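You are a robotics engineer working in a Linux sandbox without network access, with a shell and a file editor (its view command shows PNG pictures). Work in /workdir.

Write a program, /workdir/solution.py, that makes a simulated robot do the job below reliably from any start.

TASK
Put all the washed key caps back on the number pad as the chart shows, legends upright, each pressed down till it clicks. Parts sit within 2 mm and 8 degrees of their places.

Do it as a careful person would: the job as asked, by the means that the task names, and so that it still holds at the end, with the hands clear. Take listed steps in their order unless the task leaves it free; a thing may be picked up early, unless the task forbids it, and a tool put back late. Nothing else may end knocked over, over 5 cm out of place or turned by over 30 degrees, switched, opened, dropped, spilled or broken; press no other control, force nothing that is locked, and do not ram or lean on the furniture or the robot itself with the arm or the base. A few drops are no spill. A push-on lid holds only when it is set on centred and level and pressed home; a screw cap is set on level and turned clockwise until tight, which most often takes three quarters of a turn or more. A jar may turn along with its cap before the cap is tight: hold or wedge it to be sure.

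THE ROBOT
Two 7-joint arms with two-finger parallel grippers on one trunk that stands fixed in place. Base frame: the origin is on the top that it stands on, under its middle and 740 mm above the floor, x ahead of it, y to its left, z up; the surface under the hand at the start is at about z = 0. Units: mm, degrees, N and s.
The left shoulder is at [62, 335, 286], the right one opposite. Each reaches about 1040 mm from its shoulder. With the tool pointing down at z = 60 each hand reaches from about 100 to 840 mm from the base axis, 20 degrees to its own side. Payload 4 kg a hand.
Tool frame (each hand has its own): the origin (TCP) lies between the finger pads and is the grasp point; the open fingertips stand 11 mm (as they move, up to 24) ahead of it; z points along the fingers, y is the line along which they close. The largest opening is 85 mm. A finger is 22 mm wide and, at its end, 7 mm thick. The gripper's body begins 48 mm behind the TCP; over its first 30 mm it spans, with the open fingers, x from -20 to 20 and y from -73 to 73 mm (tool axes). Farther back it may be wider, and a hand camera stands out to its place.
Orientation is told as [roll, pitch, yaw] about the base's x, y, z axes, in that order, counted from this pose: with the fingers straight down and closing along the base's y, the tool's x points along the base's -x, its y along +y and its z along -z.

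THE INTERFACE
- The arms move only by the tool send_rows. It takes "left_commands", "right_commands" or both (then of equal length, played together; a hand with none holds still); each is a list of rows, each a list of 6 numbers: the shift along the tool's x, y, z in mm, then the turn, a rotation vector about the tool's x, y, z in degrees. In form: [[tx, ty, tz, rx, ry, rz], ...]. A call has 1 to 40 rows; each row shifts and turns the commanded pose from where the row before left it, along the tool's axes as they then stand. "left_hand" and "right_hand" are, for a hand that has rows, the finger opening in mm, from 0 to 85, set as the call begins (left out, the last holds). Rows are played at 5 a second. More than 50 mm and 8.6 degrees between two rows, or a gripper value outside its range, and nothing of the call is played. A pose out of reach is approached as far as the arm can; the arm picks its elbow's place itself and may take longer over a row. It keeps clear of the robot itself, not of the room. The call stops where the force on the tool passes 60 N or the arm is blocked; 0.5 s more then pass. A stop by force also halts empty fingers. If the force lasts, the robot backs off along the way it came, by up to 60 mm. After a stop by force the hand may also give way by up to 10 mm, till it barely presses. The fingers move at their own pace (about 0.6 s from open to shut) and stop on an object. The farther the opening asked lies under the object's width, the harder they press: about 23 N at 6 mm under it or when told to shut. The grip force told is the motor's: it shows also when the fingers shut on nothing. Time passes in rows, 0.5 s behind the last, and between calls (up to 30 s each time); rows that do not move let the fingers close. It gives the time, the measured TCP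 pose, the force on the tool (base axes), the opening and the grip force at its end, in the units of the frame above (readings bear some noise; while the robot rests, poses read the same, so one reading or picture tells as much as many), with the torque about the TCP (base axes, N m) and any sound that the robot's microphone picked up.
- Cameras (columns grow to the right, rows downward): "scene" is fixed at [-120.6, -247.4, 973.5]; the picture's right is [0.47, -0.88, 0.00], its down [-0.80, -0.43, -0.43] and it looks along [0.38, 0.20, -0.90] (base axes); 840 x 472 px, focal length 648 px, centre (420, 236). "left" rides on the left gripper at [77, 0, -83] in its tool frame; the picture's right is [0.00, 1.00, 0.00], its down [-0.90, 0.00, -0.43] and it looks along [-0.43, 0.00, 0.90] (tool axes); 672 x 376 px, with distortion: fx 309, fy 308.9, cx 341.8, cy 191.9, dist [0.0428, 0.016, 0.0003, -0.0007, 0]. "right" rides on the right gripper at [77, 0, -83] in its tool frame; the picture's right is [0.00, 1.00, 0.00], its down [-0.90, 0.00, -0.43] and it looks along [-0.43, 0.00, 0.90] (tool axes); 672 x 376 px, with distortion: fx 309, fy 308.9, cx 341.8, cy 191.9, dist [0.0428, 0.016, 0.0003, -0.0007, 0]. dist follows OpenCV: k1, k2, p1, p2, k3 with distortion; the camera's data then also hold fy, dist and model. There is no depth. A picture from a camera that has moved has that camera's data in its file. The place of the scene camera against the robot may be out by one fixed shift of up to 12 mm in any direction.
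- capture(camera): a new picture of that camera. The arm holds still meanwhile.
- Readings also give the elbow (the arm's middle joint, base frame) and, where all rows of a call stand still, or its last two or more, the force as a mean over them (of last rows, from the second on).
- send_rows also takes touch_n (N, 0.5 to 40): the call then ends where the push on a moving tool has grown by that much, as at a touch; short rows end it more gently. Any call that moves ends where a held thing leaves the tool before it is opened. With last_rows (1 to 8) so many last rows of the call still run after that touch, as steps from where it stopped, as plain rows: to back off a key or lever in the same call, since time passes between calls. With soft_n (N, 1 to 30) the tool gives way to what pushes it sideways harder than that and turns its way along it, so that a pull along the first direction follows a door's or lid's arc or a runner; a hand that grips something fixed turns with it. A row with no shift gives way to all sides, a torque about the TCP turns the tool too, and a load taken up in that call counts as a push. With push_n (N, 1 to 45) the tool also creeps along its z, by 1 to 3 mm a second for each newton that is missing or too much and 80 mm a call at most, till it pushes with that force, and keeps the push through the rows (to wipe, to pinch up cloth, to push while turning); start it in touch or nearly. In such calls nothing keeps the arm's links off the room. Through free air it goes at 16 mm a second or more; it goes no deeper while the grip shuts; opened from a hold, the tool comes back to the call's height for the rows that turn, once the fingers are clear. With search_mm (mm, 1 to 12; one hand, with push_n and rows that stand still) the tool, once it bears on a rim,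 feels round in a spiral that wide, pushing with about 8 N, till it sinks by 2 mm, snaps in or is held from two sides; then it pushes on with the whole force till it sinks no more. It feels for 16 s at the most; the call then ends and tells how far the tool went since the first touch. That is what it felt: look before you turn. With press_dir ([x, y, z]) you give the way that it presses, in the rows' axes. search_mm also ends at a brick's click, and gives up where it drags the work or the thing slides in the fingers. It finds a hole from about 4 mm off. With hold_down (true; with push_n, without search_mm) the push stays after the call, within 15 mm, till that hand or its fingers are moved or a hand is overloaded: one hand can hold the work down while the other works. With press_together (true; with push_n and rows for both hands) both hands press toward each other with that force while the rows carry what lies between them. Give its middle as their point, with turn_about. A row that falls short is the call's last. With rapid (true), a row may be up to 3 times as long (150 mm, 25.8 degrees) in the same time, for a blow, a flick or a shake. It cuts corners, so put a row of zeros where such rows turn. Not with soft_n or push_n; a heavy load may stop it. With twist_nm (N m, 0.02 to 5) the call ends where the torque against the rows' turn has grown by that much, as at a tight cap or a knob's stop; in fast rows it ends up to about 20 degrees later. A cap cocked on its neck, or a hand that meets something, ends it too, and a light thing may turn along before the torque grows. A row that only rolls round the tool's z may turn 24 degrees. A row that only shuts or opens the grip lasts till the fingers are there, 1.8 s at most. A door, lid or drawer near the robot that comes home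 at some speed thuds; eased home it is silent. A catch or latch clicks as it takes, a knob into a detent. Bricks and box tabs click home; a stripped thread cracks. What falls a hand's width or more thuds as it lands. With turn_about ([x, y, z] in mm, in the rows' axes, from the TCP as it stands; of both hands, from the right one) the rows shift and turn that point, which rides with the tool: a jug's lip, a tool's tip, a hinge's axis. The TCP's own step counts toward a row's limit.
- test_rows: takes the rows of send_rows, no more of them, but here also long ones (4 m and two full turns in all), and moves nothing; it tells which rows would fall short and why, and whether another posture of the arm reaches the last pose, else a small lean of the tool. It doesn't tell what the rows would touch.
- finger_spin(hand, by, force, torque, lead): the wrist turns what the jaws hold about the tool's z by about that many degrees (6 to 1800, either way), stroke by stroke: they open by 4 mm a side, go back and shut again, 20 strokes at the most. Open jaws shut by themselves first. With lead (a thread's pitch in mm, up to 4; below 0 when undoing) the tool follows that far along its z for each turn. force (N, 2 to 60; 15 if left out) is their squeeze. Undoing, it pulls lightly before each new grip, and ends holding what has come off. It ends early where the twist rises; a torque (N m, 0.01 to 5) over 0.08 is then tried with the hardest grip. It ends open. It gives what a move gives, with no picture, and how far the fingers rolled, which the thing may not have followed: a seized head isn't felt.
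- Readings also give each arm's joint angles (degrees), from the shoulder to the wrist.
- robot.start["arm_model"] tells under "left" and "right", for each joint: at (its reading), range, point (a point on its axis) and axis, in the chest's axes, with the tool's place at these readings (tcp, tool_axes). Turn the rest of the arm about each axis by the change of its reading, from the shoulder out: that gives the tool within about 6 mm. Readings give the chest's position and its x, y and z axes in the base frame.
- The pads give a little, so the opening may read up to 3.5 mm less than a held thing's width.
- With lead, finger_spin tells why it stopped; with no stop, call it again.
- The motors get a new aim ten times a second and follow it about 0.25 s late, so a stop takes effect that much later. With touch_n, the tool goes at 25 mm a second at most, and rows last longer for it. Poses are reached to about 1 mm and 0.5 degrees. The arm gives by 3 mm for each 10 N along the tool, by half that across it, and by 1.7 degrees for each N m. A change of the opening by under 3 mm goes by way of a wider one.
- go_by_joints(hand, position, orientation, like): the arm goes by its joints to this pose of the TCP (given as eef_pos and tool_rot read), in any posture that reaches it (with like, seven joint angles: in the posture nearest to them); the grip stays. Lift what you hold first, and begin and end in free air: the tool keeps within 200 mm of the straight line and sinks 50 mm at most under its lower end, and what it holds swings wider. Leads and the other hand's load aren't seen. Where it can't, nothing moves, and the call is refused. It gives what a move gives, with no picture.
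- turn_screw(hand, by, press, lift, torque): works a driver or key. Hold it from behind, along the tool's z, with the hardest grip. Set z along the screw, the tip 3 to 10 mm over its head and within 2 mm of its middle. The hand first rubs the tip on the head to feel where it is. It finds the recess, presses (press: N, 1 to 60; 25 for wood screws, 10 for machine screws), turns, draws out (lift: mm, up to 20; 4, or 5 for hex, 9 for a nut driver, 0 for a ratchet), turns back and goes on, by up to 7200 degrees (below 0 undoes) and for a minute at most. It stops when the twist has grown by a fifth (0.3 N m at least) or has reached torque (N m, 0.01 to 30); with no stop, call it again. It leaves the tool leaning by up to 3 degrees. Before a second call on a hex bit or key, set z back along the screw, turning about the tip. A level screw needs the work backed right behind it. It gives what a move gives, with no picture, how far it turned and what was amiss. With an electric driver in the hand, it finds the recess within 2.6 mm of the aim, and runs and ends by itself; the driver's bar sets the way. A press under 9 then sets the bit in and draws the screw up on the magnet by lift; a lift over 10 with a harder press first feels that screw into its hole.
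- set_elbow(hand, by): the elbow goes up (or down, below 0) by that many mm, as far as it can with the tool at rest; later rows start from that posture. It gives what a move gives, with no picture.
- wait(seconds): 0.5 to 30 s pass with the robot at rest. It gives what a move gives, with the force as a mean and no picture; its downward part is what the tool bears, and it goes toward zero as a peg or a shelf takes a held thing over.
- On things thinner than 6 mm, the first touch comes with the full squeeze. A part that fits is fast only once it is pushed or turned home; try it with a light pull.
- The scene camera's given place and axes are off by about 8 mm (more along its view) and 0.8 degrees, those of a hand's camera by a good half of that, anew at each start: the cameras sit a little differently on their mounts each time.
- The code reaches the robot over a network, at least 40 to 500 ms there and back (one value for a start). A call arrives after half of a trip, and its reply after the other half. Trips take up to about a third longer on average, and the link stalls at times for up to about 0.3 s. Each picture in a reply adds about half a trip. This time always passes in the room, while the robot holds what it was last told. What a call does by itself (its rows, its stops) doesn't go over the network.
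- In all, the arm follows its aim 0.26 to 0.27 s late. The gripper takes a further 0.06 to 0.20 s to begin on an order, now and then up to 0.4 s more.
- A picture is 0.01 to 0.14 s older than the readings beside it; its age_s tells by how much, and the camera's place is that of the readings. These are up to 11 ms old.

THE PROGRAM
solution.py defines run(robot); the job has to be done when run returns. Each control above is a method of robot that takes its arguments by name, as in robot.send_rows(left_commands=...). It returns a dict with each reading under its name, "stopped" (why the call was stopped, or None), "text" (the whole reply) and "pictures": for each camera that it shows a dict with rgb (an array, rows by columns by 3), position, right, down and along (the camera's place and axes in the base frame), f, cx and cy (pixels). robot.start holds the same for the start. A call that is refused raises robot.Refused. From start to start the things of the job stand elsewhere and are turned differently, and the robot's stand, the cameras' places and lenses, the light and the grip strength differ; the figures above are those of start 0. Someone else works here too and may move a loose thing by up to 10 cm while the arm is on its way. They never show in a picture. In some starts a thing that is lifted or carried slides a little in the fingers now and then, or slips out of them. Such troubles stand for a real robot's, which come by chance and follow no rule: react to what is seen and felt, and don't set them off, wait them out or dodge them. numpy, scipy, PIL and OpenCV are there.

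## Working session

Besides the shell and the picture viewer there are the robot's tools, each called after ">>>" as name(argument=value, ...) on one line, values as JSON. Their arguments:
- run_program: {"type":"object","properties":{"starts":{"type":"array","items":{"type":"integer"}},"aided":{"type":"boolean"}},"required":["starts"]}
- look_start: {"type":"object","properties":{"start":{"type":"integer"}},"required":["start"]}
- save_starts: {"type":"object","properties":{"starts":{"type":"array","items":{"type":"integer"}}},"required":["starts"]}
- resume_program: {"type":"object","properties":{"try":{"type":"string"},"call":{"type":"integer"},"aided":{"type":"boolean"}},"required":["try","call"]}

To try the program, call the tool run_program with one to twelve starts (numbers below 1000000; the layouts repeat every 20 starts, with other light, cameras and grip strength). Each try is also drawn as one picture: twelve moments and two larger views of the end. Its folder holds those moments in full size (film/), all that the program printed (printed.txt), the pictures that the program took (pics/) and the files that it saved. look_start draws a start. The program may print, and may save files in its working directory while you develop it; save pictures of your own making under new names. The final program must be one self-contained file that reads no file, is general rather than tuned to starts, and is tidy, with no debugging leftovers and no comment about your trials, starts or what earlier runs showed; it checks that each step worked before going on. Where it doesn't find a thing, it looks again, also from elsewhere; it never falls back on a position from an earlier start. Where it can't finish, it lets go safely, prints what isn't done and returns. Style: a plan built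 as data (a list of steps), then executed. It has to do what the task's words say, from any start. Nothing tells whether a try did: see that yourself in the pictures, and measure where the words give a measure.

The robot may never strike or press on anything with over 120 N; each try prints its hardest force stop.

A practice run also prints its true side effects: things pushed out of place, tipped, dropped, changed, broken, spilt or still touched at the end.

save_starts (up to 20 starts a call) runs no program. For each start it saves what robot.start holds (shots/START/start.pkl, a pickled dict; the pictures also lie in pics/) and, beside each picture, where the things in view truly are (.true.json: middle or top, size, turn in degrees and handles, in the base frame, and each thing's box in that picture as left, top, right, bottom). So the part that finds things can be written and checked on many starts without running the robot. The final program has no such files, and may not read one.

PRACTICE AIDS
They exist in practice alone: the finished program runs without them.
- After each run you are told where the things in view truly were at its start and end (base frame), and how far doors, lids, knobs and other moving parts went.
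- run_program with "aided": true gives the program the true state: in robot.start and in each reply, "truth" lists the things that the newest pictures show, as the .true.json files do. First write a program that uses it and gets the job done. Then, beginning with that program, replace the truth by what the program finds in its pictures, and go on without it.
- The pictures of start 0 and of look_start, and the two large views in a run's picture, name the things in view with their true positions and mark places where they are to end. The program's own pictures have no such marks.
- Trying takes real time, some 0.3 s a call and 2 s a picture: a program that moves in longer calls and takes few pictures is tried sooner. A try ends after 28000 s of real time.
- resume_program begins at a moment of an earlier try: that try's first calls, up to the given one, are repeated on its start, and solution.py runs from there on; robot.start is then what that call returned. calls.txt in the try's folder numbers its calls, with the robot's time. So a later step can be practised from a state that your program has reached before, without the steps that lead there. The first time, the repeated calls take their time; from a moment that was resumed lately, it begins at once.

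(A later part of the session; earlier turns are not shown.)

```bash
cd /workdir; cat parts/80_job.py
```

```text
# ---------------------------------------------------------------- the job

# yaw towards the arm's own side, lean, and how far ahead of the TCP the pad lies
CALIBRATION_VIEWS = [(20, 0, 100), (20, 22, 75), (110, 0, 65), (110, 25, 80),
                     (200, 0, 65), (200, -20, 75), (265, 20, 75), (265, 0, 65)]
# where the stem is tried, along the tool's x and y, when it lands on the rim
NUDGES = [(0, 0), (0, 0), (1.1, 0), (-1.1, 0), (0, 1.1), (0, -1.1)]
MOST_ROUNDS = 7


@dataclass(eq=False)
class Errand:
    """The work on one place where a cap may lie."""
    place: np.ndarray
    thorough: bool = False
    cap: Cap = None
    neighbours: list = field(default_factory=list)
    grip: Grip = None
    looks: int = 0


class Job:
    """The steps. Each raises Trouble if it didn't work, and may give further steps, to be taken next."""

    def __init__(self, robot):
        self.robot = robot
        self.arms = [Arm(robot, "left"), Arm(robot, "right")]
        self.active = None
        self.room = Room(self.arms)
        self.pad = Pad(pose(position=(330, 0, RIM_HEIGHT)))
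        self.mats, self.spots = [], np.zeros((0, 3))
        self.errands, self.vain, self.survey_eyes = [], [], []
        self.blocked = []       # tool poses in which the fingers didn't get their cap
        self.progress = []      # how many caps were on at each survey

    # ---- getting about

    def park(self, arm):
        self.travel(arm, tool_down([320, arm.outward * 600, 330], arm.outward * 90))
        arm.note_spine()

    def use(self, arm):
        """Only one arm works at a time; the other waits at its parking place."""
        if self.active not in (None, arm):
            self.park(self.active)
        self.active = arm

    def get_clear(self, arm):
        """Lifts the elbow, and the hand into free air, if they are below."""
        arm.raise_elbow()
        heights = np.arange(0, 150, 10)
        free = self.room.ease(arm, shifted(arm.aim, np.outer(heights, arm.up)), arm.gap) > -3
        if free.any() and not free[0]:
            arm.rise(heights[free.argmax()] + 3)

    def travel(self, arm, goal, opening=None):
        """Goes through free air. The fingers close before the way and open after it."""
        self.get_clear(arm)
        if opening is not None and opening < arm.opening:
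            arm.grip(opening)
        for tool in self.room.route(arm, goal):
            arm.swing(tool)
        if opening is not None and opening > arm.opening:
            arm.grip(opening)

    def reach_cost(self, arm, place):
        far = np.linalg.norm(place[:2] - arm.kinematics.shoulder[:2])
        return 3 * (arm is not self.active) + max(far - 560, 0) / 50

    def able_arms(self):
        """The arms that can be sent to look: a loaded one, or else those with known cameras."""
        return [arm for arm in self.arms if arm.load] or [arm for arm in self.arms if arm.calibrated] or self.arms

    def look_at(self, target, distance, others=(), facing=None):
        """A picture of the target, from another side than the other pictures and, if given, from that side."""
        options = []
        for arm in self.able_arms():
            tools, cost = self.room.viewpoints(arm, target, distance)
            sights = (tools @ arm.mount)[:, :3, 3] - target
            for view in others:
                cost += np.maximum(45 - angle_between(sights, view.eye - target), 0) / 5
            if facing is not None:
                cost += np.maximum(angle_between(sights, facing) - 30, 0) / 5
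            cost += np.abs(arm.kinematics.solve(tools)[0] - arm.joints).max(1) / 120 + self.reach_cost(arm, target)
            options += [(value, arm, tool) for value, tool in zip(cost, tools)]
        for _, arm, tool in sorted(options, key=lambda option: option[0])[:8]:
            try:
                self.use(arm)
                self.travel(arm, tool, None if arm.load else 85)
                return arm.look()
            except Trouble as trouble:
                print(f"Trying another view: {trouble}.")
        raise Trouble("no camera gets a view")

    # ---- learning the table

    def draw_back(self):
        """Takes both hands from wherever they start to their parking places."""
        for arm in self.arms:
            arm.rise(max(340 - arm.aim[2, 3], 0))
            arm.note_spine()
        for arm in sorted(self.arms, key=lambda arm: -arm.aim[1, 3] * arm.outward):
            self.park(arm)

    def pad_guesses(self):
        """Places where the pad may be, each looked for when it is asked for."""
        if any(arm.calibrated for arm in self.arms):
            yield self.pad.pose
        yield self.pad.spot(View(self.robot.capture(camera="scene")["pictures"]["scene"]), 280)[1]
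        for aside in (0, 150, -150, 300, -300):
            yield self.pad.spot(self.look_at(self.pad.centre + aside * Y, 260), 280)[1]

    def find_pad(self):
        for guess in self.pad_guesses():
            pad = Pad(guess, self.pad.seated)
            try:
                close = self.look_at(pad.centre, 190)
            except Trouble:
                continue
            score, pad.pose = pad.spot(close, 70)
            if pad.track([close]) if self.active.calibrated else score > 0.3:
                self.pad = pad
                return
        raise Trouble("the pad is not to be found")

    def feel_level(self, arm):
        """Touches the rims with the shut fingers, to learn how high the arm reads them."""
        self.use(arm)
        self.room.chart_line = self.pad.centre[0] + 110
        self.room.add_floor(box(self.pad.pose, (-150, -100, -1), (150, 60, 1)), 55)
        tool = tool_down(self.pad.centre + tip_ahead(0) * Z, arm.outward * 20)
        self.travel(arm, shifted(tool, LOOK_HEIGHT * Z), 0)
        error = arm.lower(shifted(tool, -8 * Z), 14, 1, force=2.5) - 8
        arm.rise(LOOK_HEIGHT + 20, opening=85)
        if abs(error) > 7:
            raise Trouble("the fingers don't meet the pad where it was seen")
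        arm.set_level(error)

    def calibrate(self, arm):
        """Finds the hand camera's true place from pictures of the pad taken all round it."""
        self.use(arm)
        views = []
        for yaw, lean, ahead in CALIBRATION_VIEWS:
            spin = turn(Z, arm.outward * yaw) @ TOOL_DOWN @ turn(Y, -lean)
            tools = pose(spin, self.pad.centre - np.array([(10, 0, ahead + more) for more in (0, 20, 40)]) @ spin.T)
            for tool in tools[self.room.ease(arm, tools, 85) > 0][:1]:
                self.travel(arm, tool, 85)
                views.append(arm.look())
        if len(views) < 4:
            raise Trouble(f"the {arm.side} camera gets too few views of the pad")
        self.pad.pose, arm.correction, arm.glow = calibrate_camera(views, self.pad)
        arm.calibrated = True

    def overview(self):
        """Pictures of all the table from above; later ones take in more of it, from other places."""
        more = 40 * min(len(self.progress), 3)
        cells = grid(np.arange(50 - more / 2, 531 + more / 2, 40), np.arange(-420 - more, 421 + more, 40), (0,))
        cells = cells + self.pad.centre[1] * Y
        stops = self.room.overview(self.able_arms(), cells, self.survey_eyes, 14 + more // 20)
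        views = []
        while stops:
            costs = [1000 * (arm is not self.active) + np.abs(arm.kinematics.solve(tool[None])[0] - arm.joints)[0] @ [3, 2, 0, 2, 1, 1, 0.5]
                     for arm, tool in stops]
            arm, tool = stops.pop(int(np.argmin(costs)))
            try:
                self.use(arm)
                self.travel(arm, tool, 85)
                views.append(arm.look().behind(thing.corners() for thing in self.room.stand))
            except Trouble as trouble:
                print(f"Leaving out a view: {trouble}.")
        if len(views) < 6:
            raise Trouble("the cameras get too few views of the table")
        self.survey_eyes += [view.eye for view in views]
        return views

    def survey(self):
        """Maps the table, and plans an errand to every place where a cap may lie; those left over get a second turn."""
        views = self.overview()
        self.mats, self.spots = find_mats(views)
        known = self.room.floor & bool(self.progress)
        self.room.set_floor(without_specks(known | find_floor(views, [self.pad.body(), *self.mats])))
        places = find_blobs(views, self.pad.body())
        free = standing_free(self.room.floor, places)
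        tried = np.array([sum(np.linalg.norm(place - other) < 12 for other in self.vain) for place in places])
        doubt = 2 * (free < 0.5) + (free < 0.85) + tried
        order = np.lexsort((np.where(doubt, 0, -self.active.outward * places[:, 1]), doubt))
        errands = [Errand(places[i], thorough=bool(self.progress)) for i in order
                   if doubt[i] <= len(self.progress) and free[i] > 0.15]
        self.errands = []
        self.progress.append(len(self.pad.seated))
        return self.take_on(errands) * 2 + [(self.check_pad,), (self.go_on,)]

    def take_on(self, errands):
        self.errands += errands
        return [(self.examine, errand) for errand in errands]

    # ---- one cap

    def surfaces(self, place):
        """The heights on which a cap may rest near the place."""
        mat = min([mat.aside(place) for mat in self.mats], default=np.inf)
        pad = self.pad.body().aside(place)
        out = [0] * bool(min(mat, pad) > -12)
        out += [MAT_HEIGHT, MAT_HEIGHT - SKIRT - CAP_TOP] * bool(mat < 20)
        return out + [RIM_HEIGHT - 7, RIM_HEIGHT - 2.5, RIM_HEIGHT, RIM_HEIGHT + SEATED + CAP_TOP] * bool(pad < 10)

    def missing_shapes(self):
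        """The shapes of the loose caps. Till its legend is read, a tall cap counts as a wide one that is turned."""
        return [SHAPES[name] for name in sorted({KEYS[name].shape.replace("tall", "wide") for name in self.pad.free})]

    def best_loose(self, guesses):
        """The likeliest of the guesses that can be a loose cap."""
        loose = [cap for cap in guesses if not self.pad.clashes(cap)]
        return max(loose, key=lambda cap: cap.score, default=Cap(SHAPES["square"], np.eye(4)))

    def identify(self, errand):
        """Looks at the errand's place from up to four sides, till a cap is plain. Also gives the pictures."""
        place, surfaces, shapes = errand.place, self.surfaces(errand.place), self.missing_shapes()
        views, facing = [self.look_at(place, 150)], None
        for count in (2, 3, 4):
            views.append(self.look_at(place, 150, views, facing))
            cap = self.best_loose(cap_guesses(views, place, shapes, surfaces))
            if count == 3 and not cap.name and cap.share < 0.58 and (errand.thorough or cap.score > 4):
                guesses = leaning_guesses(views, [*place[:2], np.mean(surfaces) + 11], shapes)
                cap = max(cap, self.best_loose(guesses), key=lambda guess: guess.score + 1.5 * (guess is cap))
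            if (cap.name and cap.sure) or cap.score < (count - 3 if errand.thorough else count):
                break
            if cap.likely:
                place, facing = cap.centre, cap.pose[:3, 2] if tilt_of(cap.pose) < 120 else None
        return settled(cap, surfaces), views

    def blocked_at(self, cap):
        return [tool for tool in self.blocked if cap.box().distance(tool[:3, 3]) < 28]

    def neighbours(self, errand, views):
        """The caps that the pictures show close to the errand's own; all round it, if a grip has failed there."""
        own, found = errand.cap.box(), []
        places = [other.place for other in self.errands if other is not errand and 8 < own.distance(other.place) < 45]
        if self.blocked_at(errand.cap):
            places += list(errand.place + turn(Z, np.arange(0, 360, 60)) @ (23 * X))
        for place in places:
            guesses = cap_guesses(views, place, self.missing_shapes(), self.surfaces(place))
            cap = self.best_loose([guess for guess in guesses if own.distance(guess.centre) > 4])
            if cap.likely and all(other.box().distance(cap.centre) > 0 or other.score < cap.score for other in found):
                found = [other for other in found if other.box().distance(cap.centre) > 0] + [cap]
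        return found

    def examine(self, errand):
        """Finds the cap at the errand's place and its neighbours, and plans what to do with it."""
        errand.looks += 1
        if errand not in self.errands or errand.looks > 9 or not self.pad.free:
            return None
        cap, views = self.identify(errand)
        if not cap.sure or not (cap.name or standing_free(self.room.floor, cap.centre) > 0.5):
            self.vain.append(errand.place)
            self.errands.remove(errand)
            return None
        errand.cap, errand.place = cap, cap.centre
        if cap.name and self.pad.bears(cap):
            return [(self.reach_seat, errand), (self.press, errand)]
        self.room.add_floor(cap.box(), 18)
        errand.neighbours = self.neighbours(errand, views)
        errand.grip = self.choose_grip(errand)
        later = self.take_on([Errand(other.centre, thorough=True) for other in errand.neighbours if other.sure
                              and all(other.box().distance(known.place) > 8 for known in self.errands)])
        if errand.grip is None:
            print(f"There is no room yet to grip the cap {cap.name or 'at hand'}.")
            return later
        if errand.grip.straight:
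            return [(self.pick, errand), (self.insert, errand), (self.press, errand), *later]
        return [(self.pick, errand), (self.lay, errand), (self.examine, errand), *later]

    def clutter(self, errand):
        """Boxes for all low things but the errand's own cap."""
        places = [other.place for other in self.errands if errand.cap.box().distance(other.place) >= 45]
        return [*self.pad.boxes(), *self.mats, *(cap.box() for cap in errand.neighbours),
                *(box(pose(position=place), (-14, -14, -13), (14, 14, 6)) for place in places)]

    def choose_grip(self, errand):
        """The best grip, if any; one that suits the seat if it can be, and clear of furniture however high.

        After every second failure on this cap, the next kind of grip comes first.
        """
        cap, boxes, blocked = errand.cap, self.clutter(errand), self.blocked_at(errand.cap)

        def cost(grip):
            tool = cap.pose @ grip.hold
            again = sum(turn_between(tool, other) < 25 for other in blocked)
            spin = np.abs(grip.arm.kinematics.solve(tool[None])[0] - grip.arm.joints).max()
            return grip.cost + self.reach_cost(grip.arm, cap.centre) + spin / 200 + 6 * again

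        kinds = deque([(straight_holds, True)] * bool(cap.name))
        kinds += [(holds, upright) for upright in (True, False) for holds in (slanting_holds, stem_holds, rough_holds)]
        kinds.rotate(-(len(blocked) // 2))
        for furniture, kind in itertools.product((FURNITURE, 55, 25), kinds):
            grips = list(find_grips(self.room, self.pad, cap, *kind, boxes, furniture))
            if grips:
                return min(grips, key=cost)
        return None

    def approach(self, errand, opening=None):
        """Takes the hand to where its way down to the errand's cap begins; gives the pose at the end of that way."""
        grip, tool = errand.grip, errand.cap.pose @ errand.grip.hold
        self.use(grip.arm)
        self.travel(grip.arm, shifted(tool, grip.hover * grip.up), opening)
        grip.arm.up = grip.up
        return tool

    def pick(self, errand):
        grip, arm = errand.grip, errand.grip.arm
        tool = self.approach(errand, grip.opening)
        if grip.hover > LOOK_HEIGHT and arm.sink(grip.hover - LOOK_HEIGHT, 3, 5):
            self.blocked.append(tool)
            raise Trouble("the hand met something on its way down")
        errand.cap = cap = find_again(arm.look(), errand.cap, tool[:3, 2])
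        tool = cap.pose @ grip.hold
        if arm.lower(tool, 10, 2) > 1.5:
            self.blocked.append(tool)
            raise Trouble("the fingers met something on their way down")
        arm.grip(0)
        if not (grip.width if grip.straight else min(grip.width, 2 * SKIRT_HALF)) - 4.5 < arm.gap < grip.width + 1.5:
            arm.grip(grip.opening)
            self.blocked.append(tool)
            raise Trouble("the fingers didn't close on the cap")
        held = cap.moved(inverse(arm.tool))
        arm.load = held.moved(pose(position=-held.centre[1] * Y))
        self.errands = [other for other in self.errands if other is errand or cap.box().distance(other.place) > 8]
        self.blocked = [other for other in self.blocked if cap.box().distance(other[:3, 3]) >= 28]
        arm.rise(grip.hover)
        self.check_hold(arm)

    def check_hold(self, arm):
        if not arm.holding:
            raise Trouble("the cap slipped out of the fingers")

    def see_load(self, arm):
        """Measures how the cap sits in the fingers; gives the picture."""
        view = arm.look()
        self.check_hold(arm)
        between_pads = view.uncovered().behind(apply(arm.tool, finger_pads(arm.gap)))
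        arm.load = find_in_hand(between_pads, arm.tool, arm.load.moved(arm.tool)).moved(inverse(arm.tool))
        return view.behind([arm.load.moved(arm.tool).corners(1.2)])

    def lay(self, errand):
        """Lays the held cap on a mat, as upright as the hold allows."""
        arm, opening = errand.grip.arm, errand.grip.opening
        boxes = self.clutter(errand)
        others = [errand.cap.centre] + [other.place for other in self.errands if other is not errand]
        spots = self.free_spots(others)
        for tool, hover in itertools.islice(find_layings(self.room, arm, spots, opening, boxes), 10):
            try:
                self.travel(arm, shifted(tool, hover * Z))
                break
            except Trouble:
                self.check_hold(arm)
        else:
            raise Trouble("there is no place to lay the cap")
        self.check_hold(arm)
        arm.lower(shifted(tool, -4 * Z), 14, 1.2, force=2.5)
        self.check_hold(arm)
        errand.place = arm.load.moved(arm.tool).centre
        self.let_go(arm, opening)
        arm.rise(hover)

    def free_spots(self, taken):
        """The places on the mats that are good to lay a cap on, the best first."""
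        inside = np.array([-min(mat.aside(spot) for mat in self.mats) for spot in self.spots])
        apart = np.linalg.norm(self.spots[:, None, :2] - np.array(taken)[:, :2], axis=-1).min(1)
        return self.spots[np.argsort(-np.minimum(inside, 40) - np.minimum(apart, 60))[:8]]

    def let_go(self, arm, opening):
        arm.grip(opening)
        arm.load = None

    def hover_over_seat(self, arm):
        """Holds the cap over its seat; gives a picture from there."""
        self.travel(arm, over_seat(self.pad, arm.load, SEAT_HOVER))
        return self.see_load(arm)

    def insert(self, errand):
        """Sets the held cap's stem into its seat, as deep as the caps beside it let the fingers go, and lets go."""
        arm = errand.grip.arm
        view = self.hover_over_seat(arm)
        for nudge in NUDGES:
            if not self.pad.track([view]):
                self.find_pad()
                self.hover_over_seat(arm)
            tool = over_seat(self.pad, arm.load) @ pose(position=[*nudge, 0])
            spare = apply(tool, finger_points(arm.gap))[:, 2].min() - (self.pad.centre[2] + SEATED + CAP_TOP)
            if lean_of(tool) > 15 or (spare < LEAST_DEPTH and self.pad.seated):
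                raise Trouble("the cap sits badly in the fingers")
            depth = np.clip(spare + 0.3, 3, 5)
            reached = depth - arm.lower(shifted(tool, -depth * Z), depth + 4, 1)
            self.check_hold(arm)
            if reached > LEAST_DEPTH:
                self.let_go(arm, arm.gap + 4.5)
                errand.place = self.pad.cap(errand.cap.name).centre
                arm.rise(14)
                return
            arm.move(shifted(tool, SEAT_HOVER * Z))
            if reached < -4:
                raise Trouble("something lies over the seat")
            if -3 < reached < -0.8:     # the stem met the rim early, so the cap has slid down the fingers
                arm.load = arm.load.moved(pose(position=-reached * Z))
            view = self.see_load(arm)
        raise Trouble("the stem doesn't go into its seat")

    def reach_seat(self, errand):
        """Takes the empty hand over a cap that lies in its own seat already."""
        arm = self.active
        place = self.pad.cap(errand.cap.name).centre + (CAP_TOP + tip_ahead(0) + 40) * Z
        tools = tool_down(place, np.arange(0, 360, 90) + yaw_of(self.pad.pose))
        self.travel(arm, tools[self.room.ease(arm, tools, 0).argmax()], 0)

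    def press(self, errand):
        """Presses the cap with the shut fingers till it clicks, or is felt to be home."""
        arm, name = self.active, errand.cap.name
        level = turned_towards(arm.aim, arm.aim[:3, 2], -Z, arm.aim[:3, 3])
        tool = pose(level[:3, :3], self.pad.cap(name).centre + (CAP_TOP + tip_ahead(0)) * Z)
        arm.move(shifted(tool, 11 * Z), opening=0)
        home = False
        if arm.sink(15, 3, 1.5) and arm.tool[2, 3] - tool[2, 3] < 5:
            for force in (14, 22):
                home = home or arm.clicked or (arm.sink(4 + force / 2, force, 1) and arm.clicked)
            home = home or -2 < arm.tool[2, 3] - tool[2, 3] < 0.6
        arm.move(shifted(tool, 45 * Z))
        if not home:
            raise Trouble(f"the cap {name} doesn't click")
        self.pad.seated.append(name)
        self.errands.remove(errand)
        print(f"{name} is on.")

    # ---- checking and recovering

    def check_pad(self, second=False):
        """Looks the pad over, and plans errands to the seats that don't look as they should, and a second check.

        A cap that still looks wrong then, when stray ones have been cleared away, no longer counts as seated.
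        """
        views, wrong = [], []
        for _ in range(2):
            views.append(self.look_at(self.pad.centre + 8 * Z, 165, views))
            if not self.pad.track(views[-1:]):
                self.find_pad()
                views[-1] = self.active.look()
            wrong.append({name for name, right in self.pad.check(views[-1:]).items() if not right} | self.pad.littered(views[-1]))
        amiss = sorted(wrong[0] & wrong[1] or wrong[0] | wrong[1])
        if not amiss:
            return None
        print("These seats don't look right: " + ", ".join(amiss))
        self.pad.seated = [name for name in self.pad.seated if not (second and name in wrong[0] & wrong[1])]
        errands = [Errand(self.pad.cap(name, 8).centre, thorough=True) for name in amiss]
        return self.take_on(errands) + [(self.check_pad, True)] * (not second)

    def go_on(self):
        """Ends a round: plans another while caps are missing and there is hope."""
        stuck = self.progress[-3:].count(len(self.pad.seated)) == 3
        return [(self.survey,)] if self.pad.free and not stuck and len(self.progress) < MOST_ROUNDS else None

    def recover(self, action, errand):
        """The steps that follow when one of an errand's steps has failed."""
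        arm = self.active
        again = [(self.examine, errand)] if errand.looks < 5 else []
        if arm.load and arm.holding:
            way_out = {self.lay: (self.put_back, errand), self.put_back: (self.set_down,)}.get(action, (self.lay, errand))
            return [way_out, *[(self.check_pad,)] * (action == self.insert), *again]
        if arm.load:
            arm.load = None
            return [(self.check_pad,), *again]
        return again

    def put_back(self, errand):
        """Puts the held cap back where it was taken from."""
        grip, arm = errand.grip, errand.grip.arm
        arm.lower(self.approach(errand), 14, 1.2, force=2.5)
        self.let_go(arm, grip.opening)
        arm.rise(grip.hover)

    def set_down(self):
        """Lets go of whatever is still held, on what lies below."""
        for arm in self.arms:
            if arm.holding:
                arm.sink(arm.tip_height, 2.5, 3)
                self.let_go(arm, arm.gap + 9)

    def withdraw(self):
        """Takes the working hand away from the pad."""
        self.use(None)


def execute(job, plan):
    """Takes the steps in turn. A failed step of an errand ends that errand; any other is tried again."""
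    plan, failures = deque(plan), 0
    while plan:
        action, *subjects = step = plan.popleft()
        try:
            further = action(*subjects) or []
        except Trouble as trouble:
            print(f"Trouble in the step {action.__name__}: {trouble}.")
            if subjects and isinstance(subjects[0], Errand):
                while plan and subjects[0] in plan[0]:
                    plan.popleft()
                further = job.recover(action, subjects[0])
            else:
                failures += 1
                if failures > 5:
                    return
                further = [step]
        plan.extendleft(reversed(further))


def run(robot):
    job = Job(robot)
    plan = [(job.draw_back,), (job.find_pad,)]
    plan += [(action, arm) for arm in job.arms for action in (job.feel_level, job.calibrate)]
    plan += [(job.survey,)]
    execute(job, plan)
    execute(job, [(job.set_down,), (job.withdraw,)])
    print("Not on the pad: " + ", ".join(job.pad.free) if job.pad.free else "All caps are on the pad.")
```

```bash
cd /workdir; cat parts/60_arm.py parts/70_room.py; cat mains/dev.py mains/exp4.py
```

```text
# ---------------------------------------------------------------- the arms

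class Kinematics:
    """An arm's joint angles for a tool pose, with the elbow as high as it goes."""

    def __init__(self, model, chest):
        points, axes = np.array(model["point"]), np.array(model["axis"])
        tool = pose(np.array(model["tool_axes"]).T, model["tcp"])
        for i, reading in enumerate(model["at"]):
            back = turn(unit(axes[i]), -reading)
            back = pose(back, points[i] - back @ points[i])
            points[i + 1:], axes[i + 1:] = apply(back, points[i + 1:]), axes[i + 1:] @ back[:3, :3].T
            tool = back @ tool
        self.signs = np.sign(axes.sum(1))
        self.shoulder = np.array([*points[0, :2], points[1, 2]]) + chest
        self.outward = np.sign(self.shoulder[1])
        self.upper, self.fore, self.hand = np.diff([*points[[1, 3, 5], 2], tool[2, 3]])
        self.tool_at_zero = tool[:3, :3]

    def solve(self, tools):
        """Joint angles, and the margin in degrees to an awkward posture."""
        wrist = tools[:, :3, 3] - self.hand * tools[:, :3, 2]
        line = wrist - self.shoulder
        span = np.linalg.norm(line, axis=1)
        a, b = self.upper, self.fore
        cos_bend = (span ** 2 - a * a - b * b) / (2 * a * b)
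        bend = np.degrees(np.arccos(np.clip(cos_bend, -1, 1)))
        lead = np.degrees(np.arccos(np.clip((span ** 2 + a * a - b * b) / (2 * a * span), -1, 1)))
        heading = np.degrees(np.arctan2(line[:, 1], line[:, 0]))
        lean = angle_between(line, Z) - lead
        forearm = turn(Z, heading) @ turn(Y, lean + bend)
        rest = forearm.transpose(0, 2, 1) @ tools[:, :3, :3] @ self.tool_at_zero.T
        roll = np.degrees(np.arctan2(rest[:, 1, 2], rest[:, 0, 2]))
        nod = angle_between(rest[:, :, 2], Z)
        spin = np.degrees(np.arctan2(rest[:, 2, 1], -rest[:, 2, 0]))
        joints = np.column_stack([heading, lean, 0 * lean, bend, roll, nod, spin]) * self.signs
        margin = np.min([143.5 - bend, bend - 15, lean, nod - 6, 112 - nod, 125 - np.abs(roll),
                         168 - np.abs(spin), 130 - np.abs(heading - 20 * self.outward)], 0)
        return joints, margin

    def place(self, joints):
        """Tool poses, elbows and wrists for rows of joint angles."""
        turns = [turn(axis, angles) for axis, angles in zip((Z, Y, Z, Y, Z, Y, Z), (joints * self.signs).T)]
        frames = list(itertools.accumulate(turns, np.matmul))
        elbow = self.shoulder + self.upper * frames[1][:, :, 2]
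        wrist = elbow + self.fore * frames[3][:, :, 2]
        return pose(frames[6] @ self.tool_at_zero, wrist + self.hand * frames[6][:, :, 2]), elbow, wrist


def tip_ahead(gap):
    """How far the fingertips stand ahead of the TCP."""
    return np.interp(gap, (0, 16, 30, 50, 85), (24.0, 24.2, 23.6, 21.1, 11.0))


def finger_points(gap):
    """Points on the last 30 mm of both fingers, in the tool's frame."""
    ends = grid(np.linspace(-11, 11, 7), (0, 3.5, 7), (0,))
    sides = grid((-11, -4, 4, 11), (0, 7), (-5, -10, -16, -23, -30))
    backs = grid((-8, 0, 8), (13,), (-8, -16, -26))
    one = np.vstack([ends, sides, backs]) + [0, gap / 2, tip_ahead(gap)]
    return np.vstack([one, one * [1, -1, 1]])


def finger_pads(gap):
    """The corners of both finger pads, and of the strips that they dent, in the tool's frame."""
    one = grid((-11, 11), (gap / 2 - 0.6, gap / 2 + 8), (0, tip_ahead(gap)))
    return np.array([one, one * [1, -1, 1]])


def finger_hulls(gap):
    """The corners of two hulls that hold the fingers, in the tool's frame."""
    half = gap / 2
    one = np.vstack([grid((-12, 12), (half - 0.5, half + 9), (tip_ahead(gap) + 1,)),
                     grid((-20, 20), (max(half - 12, 0), half + 38), (-32,))])
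    return np.array([one, one * [1, -1, 1]])


def hand_balls(gap):
    """Balls (x, y, z, radius) that hold the knuckles, the camera and the wrist, in the tool's frame."""
    half = gap / 2
    knuckles = [(0, half + 10, -22, 17), (0, half + 20, -32, 17), (0, min(half + 32, 58), -50, 19),
                (0, min(half + 42, 58), -70, 19), (0, 20, -75, 24)]
    body = [(0, 0, -125, 46), (-42, 0, -105, 24), (82, 0, -103, 24), (55, 0, -120, 14),
            (55, 22, -165, 32), (55, -22, -165, 32), (0, 0, -180, 48), (0, 0, -240, 50), (0, 0, -310, 58)]
    return np.vstack([knuckles, np.multiply(knuckles, [1, -1, 1, 1]), body]).astype(float)


def between(a, b, step=40.0):
    """Tool poses on the straight way from a (left out) to b, one for each row of a move."""
    way = untwist(inverse(a) @ b)
    count = int(max(np.linalg.norm(way[:3]) / step, np.linalg.norm(way[3:]) / 7.5)) + 1
    return a @ twist(np.linspace(0, way, count + 1)[1:])


class Arm:
    """One arm with its gripper and camera."""

    def __init__(self, robot, side):
        self.robot, self.side, self.reading = robot, side, robot.start
        self.kinematics = Kinematics(robot.start["arm_model"][side], robot.start["chest position"])
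        self.outward = self.kinematics.outward
        self.level = 0.0                # how much too high the tool's place reads
        self.correction, self.glow = np.eye(4), 0.0
        self.calibrated = False
        self.aim, self.opening = self.tool, round(self.gap)
        self.load = None                # the held cap, in the tool's frame
        self.up = Z                     # the direction in which the hand rises and, reversed, sinks
        self.trail = deque(maxlen=16)   # the poses from which it last swung
        self.mounts = [untwist(inverse(self.tool) @ View(robot.start["pictures"][side]).given)]
        self.note_spine()

    def read(self, name):
        return np.array(self.reading[f"{self.side}_{name}"], float)

    @property
    def tool(self):
        spin = Rotation.from_euler("xyz", self.read("tool_rot"), degrees=True).as_matrix()
        return pose(spin @ TOOL_DOWN, self.read("eef_pos") - self.level * Z)

    @property
    def mount(self):
        """The camera's pose in the tool's frame."""
        return twist(np.median(self.mounts, 0)) @ self.correction

    @property
    def gap(self):
        return float(self.read("finger_gap"))

    @property
    def joints(self):
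        return self.read("joint angles")

    @property
    def holding(self):
        return self.opening == 0 and self.gap > 2.5

    @property
    def clicked(self):
        return any(sound in str(self.reading.get("heard")) for sound in ("click", "snap"))

    @property
    def tip_height(self):
        return self.tool[2, 3] - tip_ahead(self.gap)

    def note_spine(self):
        """Notes points along the links and the hand, where the arm waits while the other works."""
        wrist = self.aim[:3, 3] - self.kinematics.hand * self.aim[:3, 2]
        joints = [self.kinematics.shoulder, self.read("elbow"), wrist, self.aim[:3, 3]]
        self.spine = np.vstack([np.linspace(a, b, 6) for a, b in itertools.pairwise(joints)])

    def set_level(self, error):
        self.level += error
        self.aim = shifted(self.aim, -error * Z)

    def look(self):
        """A picture from the hand's camera, with the fingers and what they hold covered."""
        picture = self.robot.capture(camera=self.side)["pictures"][self.side]
        view = View({**picture, "position": np.subtract(picture["position"], self.level * Z)}, self.correction, self.glow)
        self.mounts.append(untwist(inverse(self.tool) @ view.given))
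        held = [self.load.moved(self.tool).corners(1.2)] if self.load else []
        return view.behind([*apply(self.tool, finger_hulls(self.gap)), *held])

    def follow(self, tools, opening=None, **options):
        """Sends the tool through the poses; tells whether it got to the last one."""
        if opening is not None:
            self.opening = options[f"{self.side}_hand"] = float(opening)
        for first in range(0, len(tools), 40):
            part = np.array(tools[first:first + 40])
            rows = untwist(inverse(np.concatenate([[self.aim], part[:-1]])) @ part)
            self.reading = self.robot.send_rows(**{f"{self.side}_commands": rows.tolist()}, **options)
            if self.reading["stopped"] or "out of reach" in self.reading["text"]:
                self.aim = self.tool
                return False
            self.aim = part[-1]
        return True

    def move(self, *tools, **options):
        """Goes straight to each of the poses in turn."""
        way = [between(a, b) for a, b in itertools.pairwise([self.aim, *tools])]
        if not self.follow(np.concatenate(way), **options):
            raise Trouble(f"the {self.side} arm stopped on its way ({self.reading['stopped']})")

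    def over(self, tool):
        """How far the hand is above the pose."""
        return (self.tool[:3, 3] - tool[:3, 3]) @ self.up

    def rise(self, by, **options):
        self.move(shifted(self.aim, by * self.up), **options)

    def grip(self, opening):
        self.follow([self.aim] * 3, opening)

    def feel(self, way, force):
        """Follows the poses till the push has grown by the force; tells whether it touched something."""
        touched = not self.follow(way, touch_n=force)
        if touched:
            self.aim = shifted(way[-1], self.over(way[-1]) * self.up)
        return touched

    def sink(self, by, force, step):
        """Feels its way down by so much, in rows of that step."""
        return self.feel(between(self.aim, shifted(self.aim, -by * self.up), step), force)

    def lower(self, tool, last, step, force=3):
        """Feels its way straight down to the pose, slowly for the last mm; gives how far over it the tool stopped."""
        top, near = (shifted(tool, height * self.up) for height in ((self.aim - tool)[:3, 3] @ self.up, last))
        touched = self.feel([*between(self.aim, top), *between(top, near, 5), *between(near, tool, step)], force)
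        if not touched and self.over(tool) > 0.6:
            self.sink(self.over(tool) - 0.2, force, step)
        return self.over(tool)

    def raise_elbow(self):
        """Takes the posture that the plans assume, if the arm has left it."""
        if abs(self.joints[2]) > 25:
            self.reading = self.robot.set_elbow(hand=self.side, by=400)

    def swing(self, tool, halvings=3):
        """Goes by the joints to the pose, in the posture that the plans assume. A refused way is taken in parts."""
        self.trail.append(self.aim)
        self.up = Z
        joints = self.kinematics.solve(tool[None])[0][0]
        angles = Rotation.from_matrix(tool[:3, :3] @ TOOL_DOWN).as_euler("xyz", degrees=True)
        try:
            self.reading = self.robot.go_by_joints(hand=self.side, position=(tool[:3, 3] + self.level * Z).tolist(),
                                                   orientation=angles.tolist(), like=joints.tolist())
        except self.robot.Refused:
            if halvings:
                self.swing(self.kinematics.place((self.joints + joints)[None] / 2)[0][0], halvings - 1)
                self.swing(tool, halvings - 1)
            else:
                self.move(tool)
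            return
        self.aim = self.tool if self.reading["stopped"] else tool
        if self.reading["stopped"]:
            raise Trouble(f"the {self.side} arm stopped on its way ({self.reading['stopped']})")


# ---------------------------------------------------------------- the room

LOW_THINGS = 27     # no mat, loose cap or seated cap stands higher
FURNITURE = 100     # whatever else is on the table is taken to be this high,
CHART_LEVELS = np.arange(0, 290, 20)    # but for the charts, which lean back behind the pad
CHART_SLOPE = 1.43
BERTH = 28          # the map may miss this much of a thing that is as grey as the table
LOOK_HEIGHT = 50    # how far over its grip the hand takes a last look


class Room:
    """What the hands must keep clear of."""

    def __init__(self, arms):
        self.arms = arms
        self.stand = [Post(np.zeros(2), 50, 72), box(np.eye(4), (-90, -24, 70), (79, 24, 98)),
                      box(np.eye(4), (-15, -25, 0), (35, 25, 900)),
                      *(Post(arm.kinematics.shoulder[:2], 55, 350) for arm in arms)]
        self.chart_line = 350.0
        self.set_floor(np.zeros(CELLS.shape[:2], bool))

    def set_floor(self, floor):
        """Takes the cells that are known to bear low things at most. A chart is what hides all the floor behind it."""
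        self.floor = floor
        hidden = ~np.logical_or.accumulate(floor[::-1])[::-1] & (CELLS[..., 0] > self.chart_line)
        chart = cv2.dilate(np.cumsum(hidden, 0) * CELL * CHART_SLOPE, np.ones((1, 11))) * ~floor
        self.aside = np.dstack([depth_inside(floor), *(depth_inside(chart <= level) for level in CHART_LEVELS)])
        own = np.any([thing.distance(at_height(CELLS, 0)) < 25 for thing in self.stand], 0)
        self.berth = np.maximum(depth_inside(floor | own | (chart > 0)) - BERTH, 0)

    def add_floor(self, thing, margin):
        patch = thing.distance(at_height(CELLS, thing.pose[2, 3])) < margin
        self.set_floor(without_specks(self.floor | patch))

    def distance(self, points, boxes=(), furniture=FURNITURE):
        """From the points to the furniture, the robot's own stand and the given boxes."""
        over = np.maximum(points[..., 2:] - [furniture, *(CHART_LEVELS + 25)], 0)
        out = np.hypot(cell_values(self.aside, points), over).min(-1)
        low, high = points.reshape(-1, 3).min(0), points.reshape(-1, 3).max(0)
        for thing in [*self.stand, *boxes]:
            corners = thing.corners()
            if np.all(corners.min(0) < high + 70) and np.all(corners.max(0) > low - 70):
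                out = np.minimum(out, thing.distance(points))
        return out

    def in_sight(self, eyes, targets):
        """Whether the robot's stand leaves the lines of sight free."""
        free = True
        for share in np.linspace(0, 0.9, 10):
            points = eyes + share * (targets - eyes)
            free = free & np.all([thing.distance(points) > 8 for thing in self.stand], 0)
        return free

    def finger_room(self, tools, gap, boxes, furniture):
        points = apply(tools, finger_points(gap))
        return np.minimum(self.distance(points, boxes, furniture), points[..., 2]).min(-1)

    def arm_room(self, arm, joints, gap, ground, boxes=(), furniture=FURNITURE):
        """The room that is left round the hand and the forearm."""
        tools, elbow, wrist = arm.kinematics.place(joints)
        balls = hand_balls(gap)
        forearm = wrist[:, None] + np.linspace(0.2, 1, 5)[:, None] * (elbow - wrist)[:, None]
        points = np.concatenate([apply(tools, balls[:, :3]), forearm], 1)
        room = np.minimum(self.distance(points, boxes, furniture), points[..., 2] - ground)
        for other in self.arms:
            if other is not arm:
                room = np.minimum(room, np.linalg.norm(points[:, :, None] - other.spine, axis=-1).min(-1) - 60)
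        return (room - np.concatenate([balls[:, 3], [48] * 5])).min(1)

    def air(self, arm, joints, gap):
        """For postures on the way: above 0 where the hand and what it holds are clear of everything."""
        ends = grid((-14, 14), (-gap / 2 - 7, gap / 2 + 7), (tip_ahead(gap),))
        ends = np.vstack([ends, arm.load.corners()]) if arm.load else ends
        balls = np.vstack([np.insert(ends, 3, 6, 1), hand_balls(gap)])
        points = apply(arm.kinematics.place(joints)[0], balls[:, :3])
        berth = np.hypot(cell_values(self.berth, points), np.maximum(points[..., 2] - FURNITURE, 0)) - balls[:, 3]
        ends = points[:, :len(ends)]
        return np.min([self.arm_room(arm, joints, gap, LOW_THINGS) - 4, self.distance(ends).min(1) - 6, berth.min(1),
                       ends[..., 2].min(1) - LOW_THINGS - (8 if arm.load else 18)], 0)

    def ease(self, arm, tools, gap):
        """For poses in free air: above 0 where the arm takes them readily."""
        joints, margin = arm.kinematics.solve(tools)
        able = margin > 0
        if able.any():
            margin[able] = np.minimum(margin[able], self.air(arm, joints[able], gap))
        return margin

    def descent(self, arm, tools, gap, boxes, furniture, ups=Z):
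        """For poses low down: the room left on the way down to them, and how far above free air begins."""
        room = np.inf
        for height in (0, LOOK_HEIGHT / 2, LOOK_HEIGHT):
            joints, margin = arm.kinematics.solve(shifted(tools, height * ups))
            room = np.minimum(np.minimum(room, margin), self.arm_room(arm, joints, gap, 0, boxes, furniture))
        heights = LOOK_HEIGHT + np.array([0, 25, 55, 90])
        free = np.array([self.ease(arm, shifted(tools, height * ups), gap) > 0 for height in heights])
        return np.where(free.any(0), room, -1), heights[free.argmax(0)]

    def route(self, arm, goal):
        """Tool poses that lead to the goal through free air, when the arm goes by its joints."""
        start, end = arm.joints, arm.kinematics.solve(goal[None])[0][0]
        ends = np.array([arm.aim[:3, 3], goal[:3, 3]])
        tight = self.air(arm, np.array([start, end]), arm.gap)

        def free(a, b):
            count = int(np.abs((b - a) * [2, 2, 2, 2, 1, 1, 0.6]).max() / 5) + 3
            joints = np.linspace(a, b, count)
            tcp = arm.kinematics.place(joints)[0][:, :3, 3]
            astray = np.linalg.norm(tcp - np.linspace(tcp[0], tcp[-1], count), axis=1).max()
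            sinks = min(tcp[0, 2], tcp[-1, 2]) - tcp[:, 2].min()
            least = np.minimum(tight + 0.1 * np.linalg.norm(tcp[:, None] - ends, axis=-1), 0).min(1) - 2
            return astray < 170 and sinks < 40 and np.all(self.air(arm, joints, arm.gap) > least)

        if free(start, end):
            return [goal]
        tools = np.array([arm.aim, *self.stopovers(arm, goal), goal])
        joints = np.vstack([start, arm.kinematics.solve(tools[1:])[0]])
        lengths = np.linalg.norm((joints[:, None] - joints) * [2, 2, 2, 2, 1, 1, 0.6], axis=-1)
        costs = lengths + 40 + bool(arm.load) * np.maximum(tools[:, 2, 3] - 110, 0)
        ways, reached, tries = [(0, 0, (0,))], set(), 0
        while ways and tries < 800:
            _, cost, way = heapq.heappop(ways)
            here = way[-1]
            tries += here not in reached
            if here in reached or (here and not free(joints[way[-2]], joints[here])):
                continue
            if here == len(tools) - 1:
                return tools[list(way[1:])]
            reached.add(here)
            for there, total in enumerate(cost + costs[here]):
                heapq.heappush(ways, (total + 1.3 * lengths[there, -1] + 40 * (there < len(tools) - 1), total, (*way, there)))
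        raise Trouble(f"the {arm.side} arm finds no free way")

    def stopovers(self, arm, goal):
        """Tool poses by which a way to the goal may lead, among them those by which the arm came."""
        ends = np.array([arm.aim[:3, 3], goal[:3, 3]])
        places = np.vstack([grid((230, 300, 360), range(-440, 441, 110), (110, 200, 330)),
                            ends + 50 * Z, ends + 120 * Z, ends.mean(0) + 70 * Z])
        spins = [arm.aim[:3, :3], goal[:3, :3], *(turn(Z, np.arange(0, 360, 45)) @ TOOL_DOWN)]
        tools = np.concatenate([pose(np.array(spins), places[:, None]).reshape(-1, 4, 4), np.reshape(arm.trail, (-1, 4, 4))])
        return tools[self.ease(arm, tools, arm.gap) > 1]

    def viewpoints(self, arm, target, distance):
        """Tool poses from which the hand's camera sees the target, and a cost for each."""
        yaw, lean, slant, far = grid(range(0, 360, 15), (-15, 0, 15, 30), (14, 26), (1, 1.25, 1.6)).T
        spin = turn(Z, yaw) @ TOOL_DOWN @ turn(Y, -lean)
        in_tool = arm.mount[:3, 3] + (distance * far)[:, None] * (turn(Y, -slant) @ Z)
        tools = pose(spin, target - np.einsum("nij,nj->ni", spin, in_tool))
        ease = self.ease(arm, tools, arm.gap if arm.load else 85)
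        eyes = (tools @ arm.mount)[:, :3, 3]
        screened = self.distance(eyes + 0.7 * (target - eyes)) < 5
        good = (ease > 2) & self.in_sight(eyes, target)
        cost = np.abs(lean) / 15 + 8 * (far - 1) + np.abs(slant - 26) / 24 + np.maximum(12 - ease, 0) / 6 + 4 * screened
        return tools[good], cost[good]

    def overview(self, arms, cells, earlier, count):
        """Arms and tool poses that between them show each of the cells several times.

        The cameras keep away from the earlier places.
        """
        x, y, yaw, lean = grid(range(160, 461, 60), range(-560, 481, 65), range(0, 360, 30), (-15, 0, 15)).T
        tools = pose(turn(Z, yaw) @ TOOL_DOWN @ turn(Y, -lean), np.column_stack([x, y, 175 + 0 * x]))
        options, cameras = [], []
        for arm in arms:
            easy = tools[(self.ease(arm, tools, 85) > 8) & (len(arms) == 1 or y * arm.outward > -150)]
            options += [(arm, tool) for tool in easy]
            cameras.append(easy @ arm.mount)
        cameras = np.concatenate(cameras)
        eyes = cameras[:, None, :3, 3]
        across, down, along = np.moveaxis(apply(inverse(cameras), cells), -1, 0)
        shows = (np.abs(across) < along) & (np.abs(down + 0.06 * along) < 0.5 * along)
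        shows &= (angle_between(eyes - cells, Z) < 49) & self.in_sight(eyes, cells)
        fresh = np.all(np.linalg.norm(eyes - np.reshape(earlier, (-1, 3)), axis=-1) > 20, 1)
        worth, chosen = np.ones(len(cells)), []
        for _ in range(count):
            best = (shows @ worth * (0.5 + 0.5 * fresh)).argmax()
            chosen.append(options[best])
            worth[shows[best]] *= 0.45
            shows[np.linalg.norm(eyes - eyes[best], axis=-1)[:, 0] < 70] = False
        return chosen

import pickle, time, traceback, builtins, functools
np.set_printoptions(suppress=True,linewidth=250,precision=2)
KEPT=[]; _LOG=[]; _S={}
def log(*a):
    if not _LOG: _LOG.append(open('log.txt','w')); _LOG.append(time.time())
    builtins.print(f'[{time.time()-_LOG[1]:.0f}]',*a,file=_LOG[0],flush=True)
def pack(x):
    if isinstance(x,View): return ('view',{k:v for k,v in x.__dict__.items() if k in('given','pose','focal','centre','lens','glow','n','side')},cv2.imencode('.png',x.covered)[1])
    if isinstance(x,Cap): return ('cap',x.shape.name,x.pose,x.name,x.match,x.share,x.stem,x.score)
    if isinstance(x,Pad): return ('pad',x.pose.copy(),list(x.seated))
    if isinstance(x,(list,tuple)): return [pack(y) for y in x]
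    return x
def keep(tag,*things): KEPT.append((tag,_S['spy'].n,*pack(things)))
def dump(): pickle.dump(KEPT,open('log.pkl','wb'))
class Spy:
    def __init__(s,robot): s._r=robot; s.start=robot.start; s.Refused=robot.Refused; s.n=0; s.seen=set()
    def __getattr__(s,name):
        f=getattr(s._r,name)
        def call(**k):
            t=time.time()
            try: r=f(**k)
            except s.Refused as e: log('  REFUSED',name,e); raise
            s.n+=1; s.last=r
            if (name,tuple(sorted(r))) not in s.seen: s.seen.add((name,tuple(sorted(r)))); log('  keys',name,[x for x in r if not x.startswith(('left_','right_'))])
            if name!='capture':
                h=k.get('hand') or ('left' if 'left_commands' in k else 'right'); rows=k.get(h+'_commands')
                o=' '.join(f'{a[-4:]}={b:.3g}' for a,b in k.items() if a not in('hand','left_commands','right_commands','position','orientation','like'))
                txt=[l[:160] for l in r['text'].split('\n') if l and not any(l.startswith(x) for x in('left_','right_','chest','clock','left joints allow','right joints allow','stopped in row'))]
                dj=f" dj {np.abs(np.array(r[h+'_joint angles'])-k['like']).max():.0f}" if 'like' in k else ''
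                st=r['stopped'] or ''; st='TOUCH' if 'changed by as much' in st else st[:200]
                log(f"  #{s.n} {name[:4]} {h[0]} {len(rows) if rows else ''} {o} t={r['clock']} {time.time()-t:.1f}s",np.array(r[h+'_eef_pos']),np.array(r[h+'_tool_rot']),'F',np.array(r[h+'_wrist_force']),'gap',r[h+'_finger_gap'],st,dj,'|'.join(txt)[:400])
            return r
        return call
def cs(c): return f"{c.name} {c.shape.name} {c.centre.round(1)} tilt {tilt_of(c.pose):.1f} m {c.match:.2f} sh {c.share:.2f} st {c.stem:.2f} sc {c.score:.1f}"
def watch(owner,name,after=None,before=None):
    f=owner[name] if isinstance(owner,dict) else getattr(owner,name)
    @functools.wraps(f)
    def g(*a,**k):
        t=time.process_time(); b=before(*a,**k) if before else None
        r=f(*a,**k); _S['cpu']=time.process_time()-t; _S['b']=b
        if after: after(r,*a,**k)
        return r
    owner.__setitem__(name,g) if isinstance(owner,dict) else setattr(owner,name,g)
def delta(a,b,axes=np.eye(3)): return (untwist(pose(a[:3,:3]@b[:3,:3].T,a[:3,3]-b[:3,3]))@np.kron(np.eye(2),axes)).round(1)
def instrument():
    G=globals()
    def pr(*a): log('PRINT',*a); dump() if 'is on' in a[0] else builtins.print(*a)
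    G['print']=pr
    watch(Arm,'look',lambda v,arm:v.__dict__.update(n=_S['spy'].n,side=arm.side))
    for n in 'draw_back find_pad feel_level calibrate survey examine pick lay insert press check_pad go_on reach_seat set_down put_back withdraw'.split():
        watch(Job,n,before=lambda j,*a,n=n:log('STEP',n,f'#{_S["spy"].n}',*[(x.place.round(),x.cap and x.cap.name) if isinstance(x,Errand) else getattr(x,'side',x) for x in a]) if not(n=='examine' and (a[0] not in j.errands or not j.pad.free)) else None)
    watch(Arm,'set_level',lambda r,arm,e:log(' level',arm.side,round(e,2)))
    watch(G,'calibrate_camera',lambda r,v,p:(log(' cal',len(v),untwist(r[0]),untwist(r[1]),round(r[2],2)),keep('cal',v,r[0])))
    watch(Pad,'spot',lambda r,p,v,rad:log(' spot',rad,round(r[0],2),untwist(r[1]).round(1),f"{_S['cpu']:.1f}s") if rad!=35 or not _S.get('c') else None)
    def tr(r,p,vs):
        c=p.check(vs); log(' track',r,delta(p.pose,_S['b']),f'{sum(c.values())}/{len(c)}',[n for n in c if not c[n]],f"{_S['cpu']:.1f}s"); keep('track',vs,p,r)
    watch(Pad,'track',tr,lambda p,vs:p.pose.copy())
    watch(Job,'overview',lambda r,j:keep('survey',r,j.pad))
    watch(Job,'survey',lambda r,j:(log(' survey',len(j.mats),len(j.spots),[(*e.place[:2].astype(int).tolist(),round(float(standing_free(j.room.floor,e.place)),2)) for e in j.errands],f"{_S['cpu']:.1f}s"),keep('floor',np.packbits(j.room.floor),[e.place for e in j.errands],j.spots)))
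    watch(Job,'identify',lambda r,j,e:(log(' identify',len(r[1]),cs(r[0]),f"{_S['cpu']:.1f}s"),keep('identify',r[1],r[0],e.place,j.pad)))
    watch(Job,'choose_grip',lambda g,j,e:g and log(' grip',g.arm.side,'straight' if g.straight else 'SLANT','lean',round(lean_of(e.cap.pose@g.hold)),'hold',g.hold[:3,3].round(1),'open',g.opening,'hover',g.hover,'cost',round(g.cost,1),'neighbours',[c.name for c in e.neighbours],f"{_S['cpu']:.1f}s"))
    watch(G,'find_again',lambda r,v,c,a:log(' again',delta(r.pose,c.pose)),lambda v,c,a:keep('again',v,c))
    watch(G,'find_in_hand',lambda r,v,t,c:(log(' inhand',delta(r.pose,c.pose,t[:3,:3]),'held',(inverse(t)@r.pose)[:3,3].round(1),f"{_S['cpu']:.1f}s"),keep('held',r)),lambda v,t,c:keep('inhand',v,t,c))
    watch(G,'same_cap',before=lambda s,k:log('  seen',cs(s)))
    watch(Arm,'lower',lambda r,arm,tool,*a,**k:log(' lower',round(r,2),'miss',(arm.tool[:2,3]-tool[:2,3]).round(2)))
_run=run
def run(robot):
    _S['spy']=Spy(robot); instrument()
    try: _run(_S['spy'])
    except Exception: log(traceback.format_exc()); builtins.print(traceback.format_exc()[-600:])
    log('END cpu',round(time.process_time())); dump()

_insert=Job.insert; _dropped=[]; _rng=np.random.default_rng(5)
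def insert(self,errand):
    arm=errand.grip.arm; name=errand.cap.name
    if name in _dropped or len(self.pad.seated)<3 or len(_dropped)>=9: return _insert(self,errand)
    _dropped.append(name)
    self.travel(arm,over_seat(self.pad,arm.load,SEAT_HOVER))
    c=arm.load.moved(arm.tool).centre
    goal=self.pad.centre+[*_rng.uniform(-30,30,2),0]; 
    T=shifted(arm.aim,[*(goal-c)[:2],_rng.uniform(-6,3)])
    arm.move(T); log('PRINT dropping',name,arm.load.moved(arm.tool).centre)
    arm.grip(30); arm.opening=30
    raise Trouble('dropped on purpose')
insert.__name__='insert'
Job.insert=insert
```

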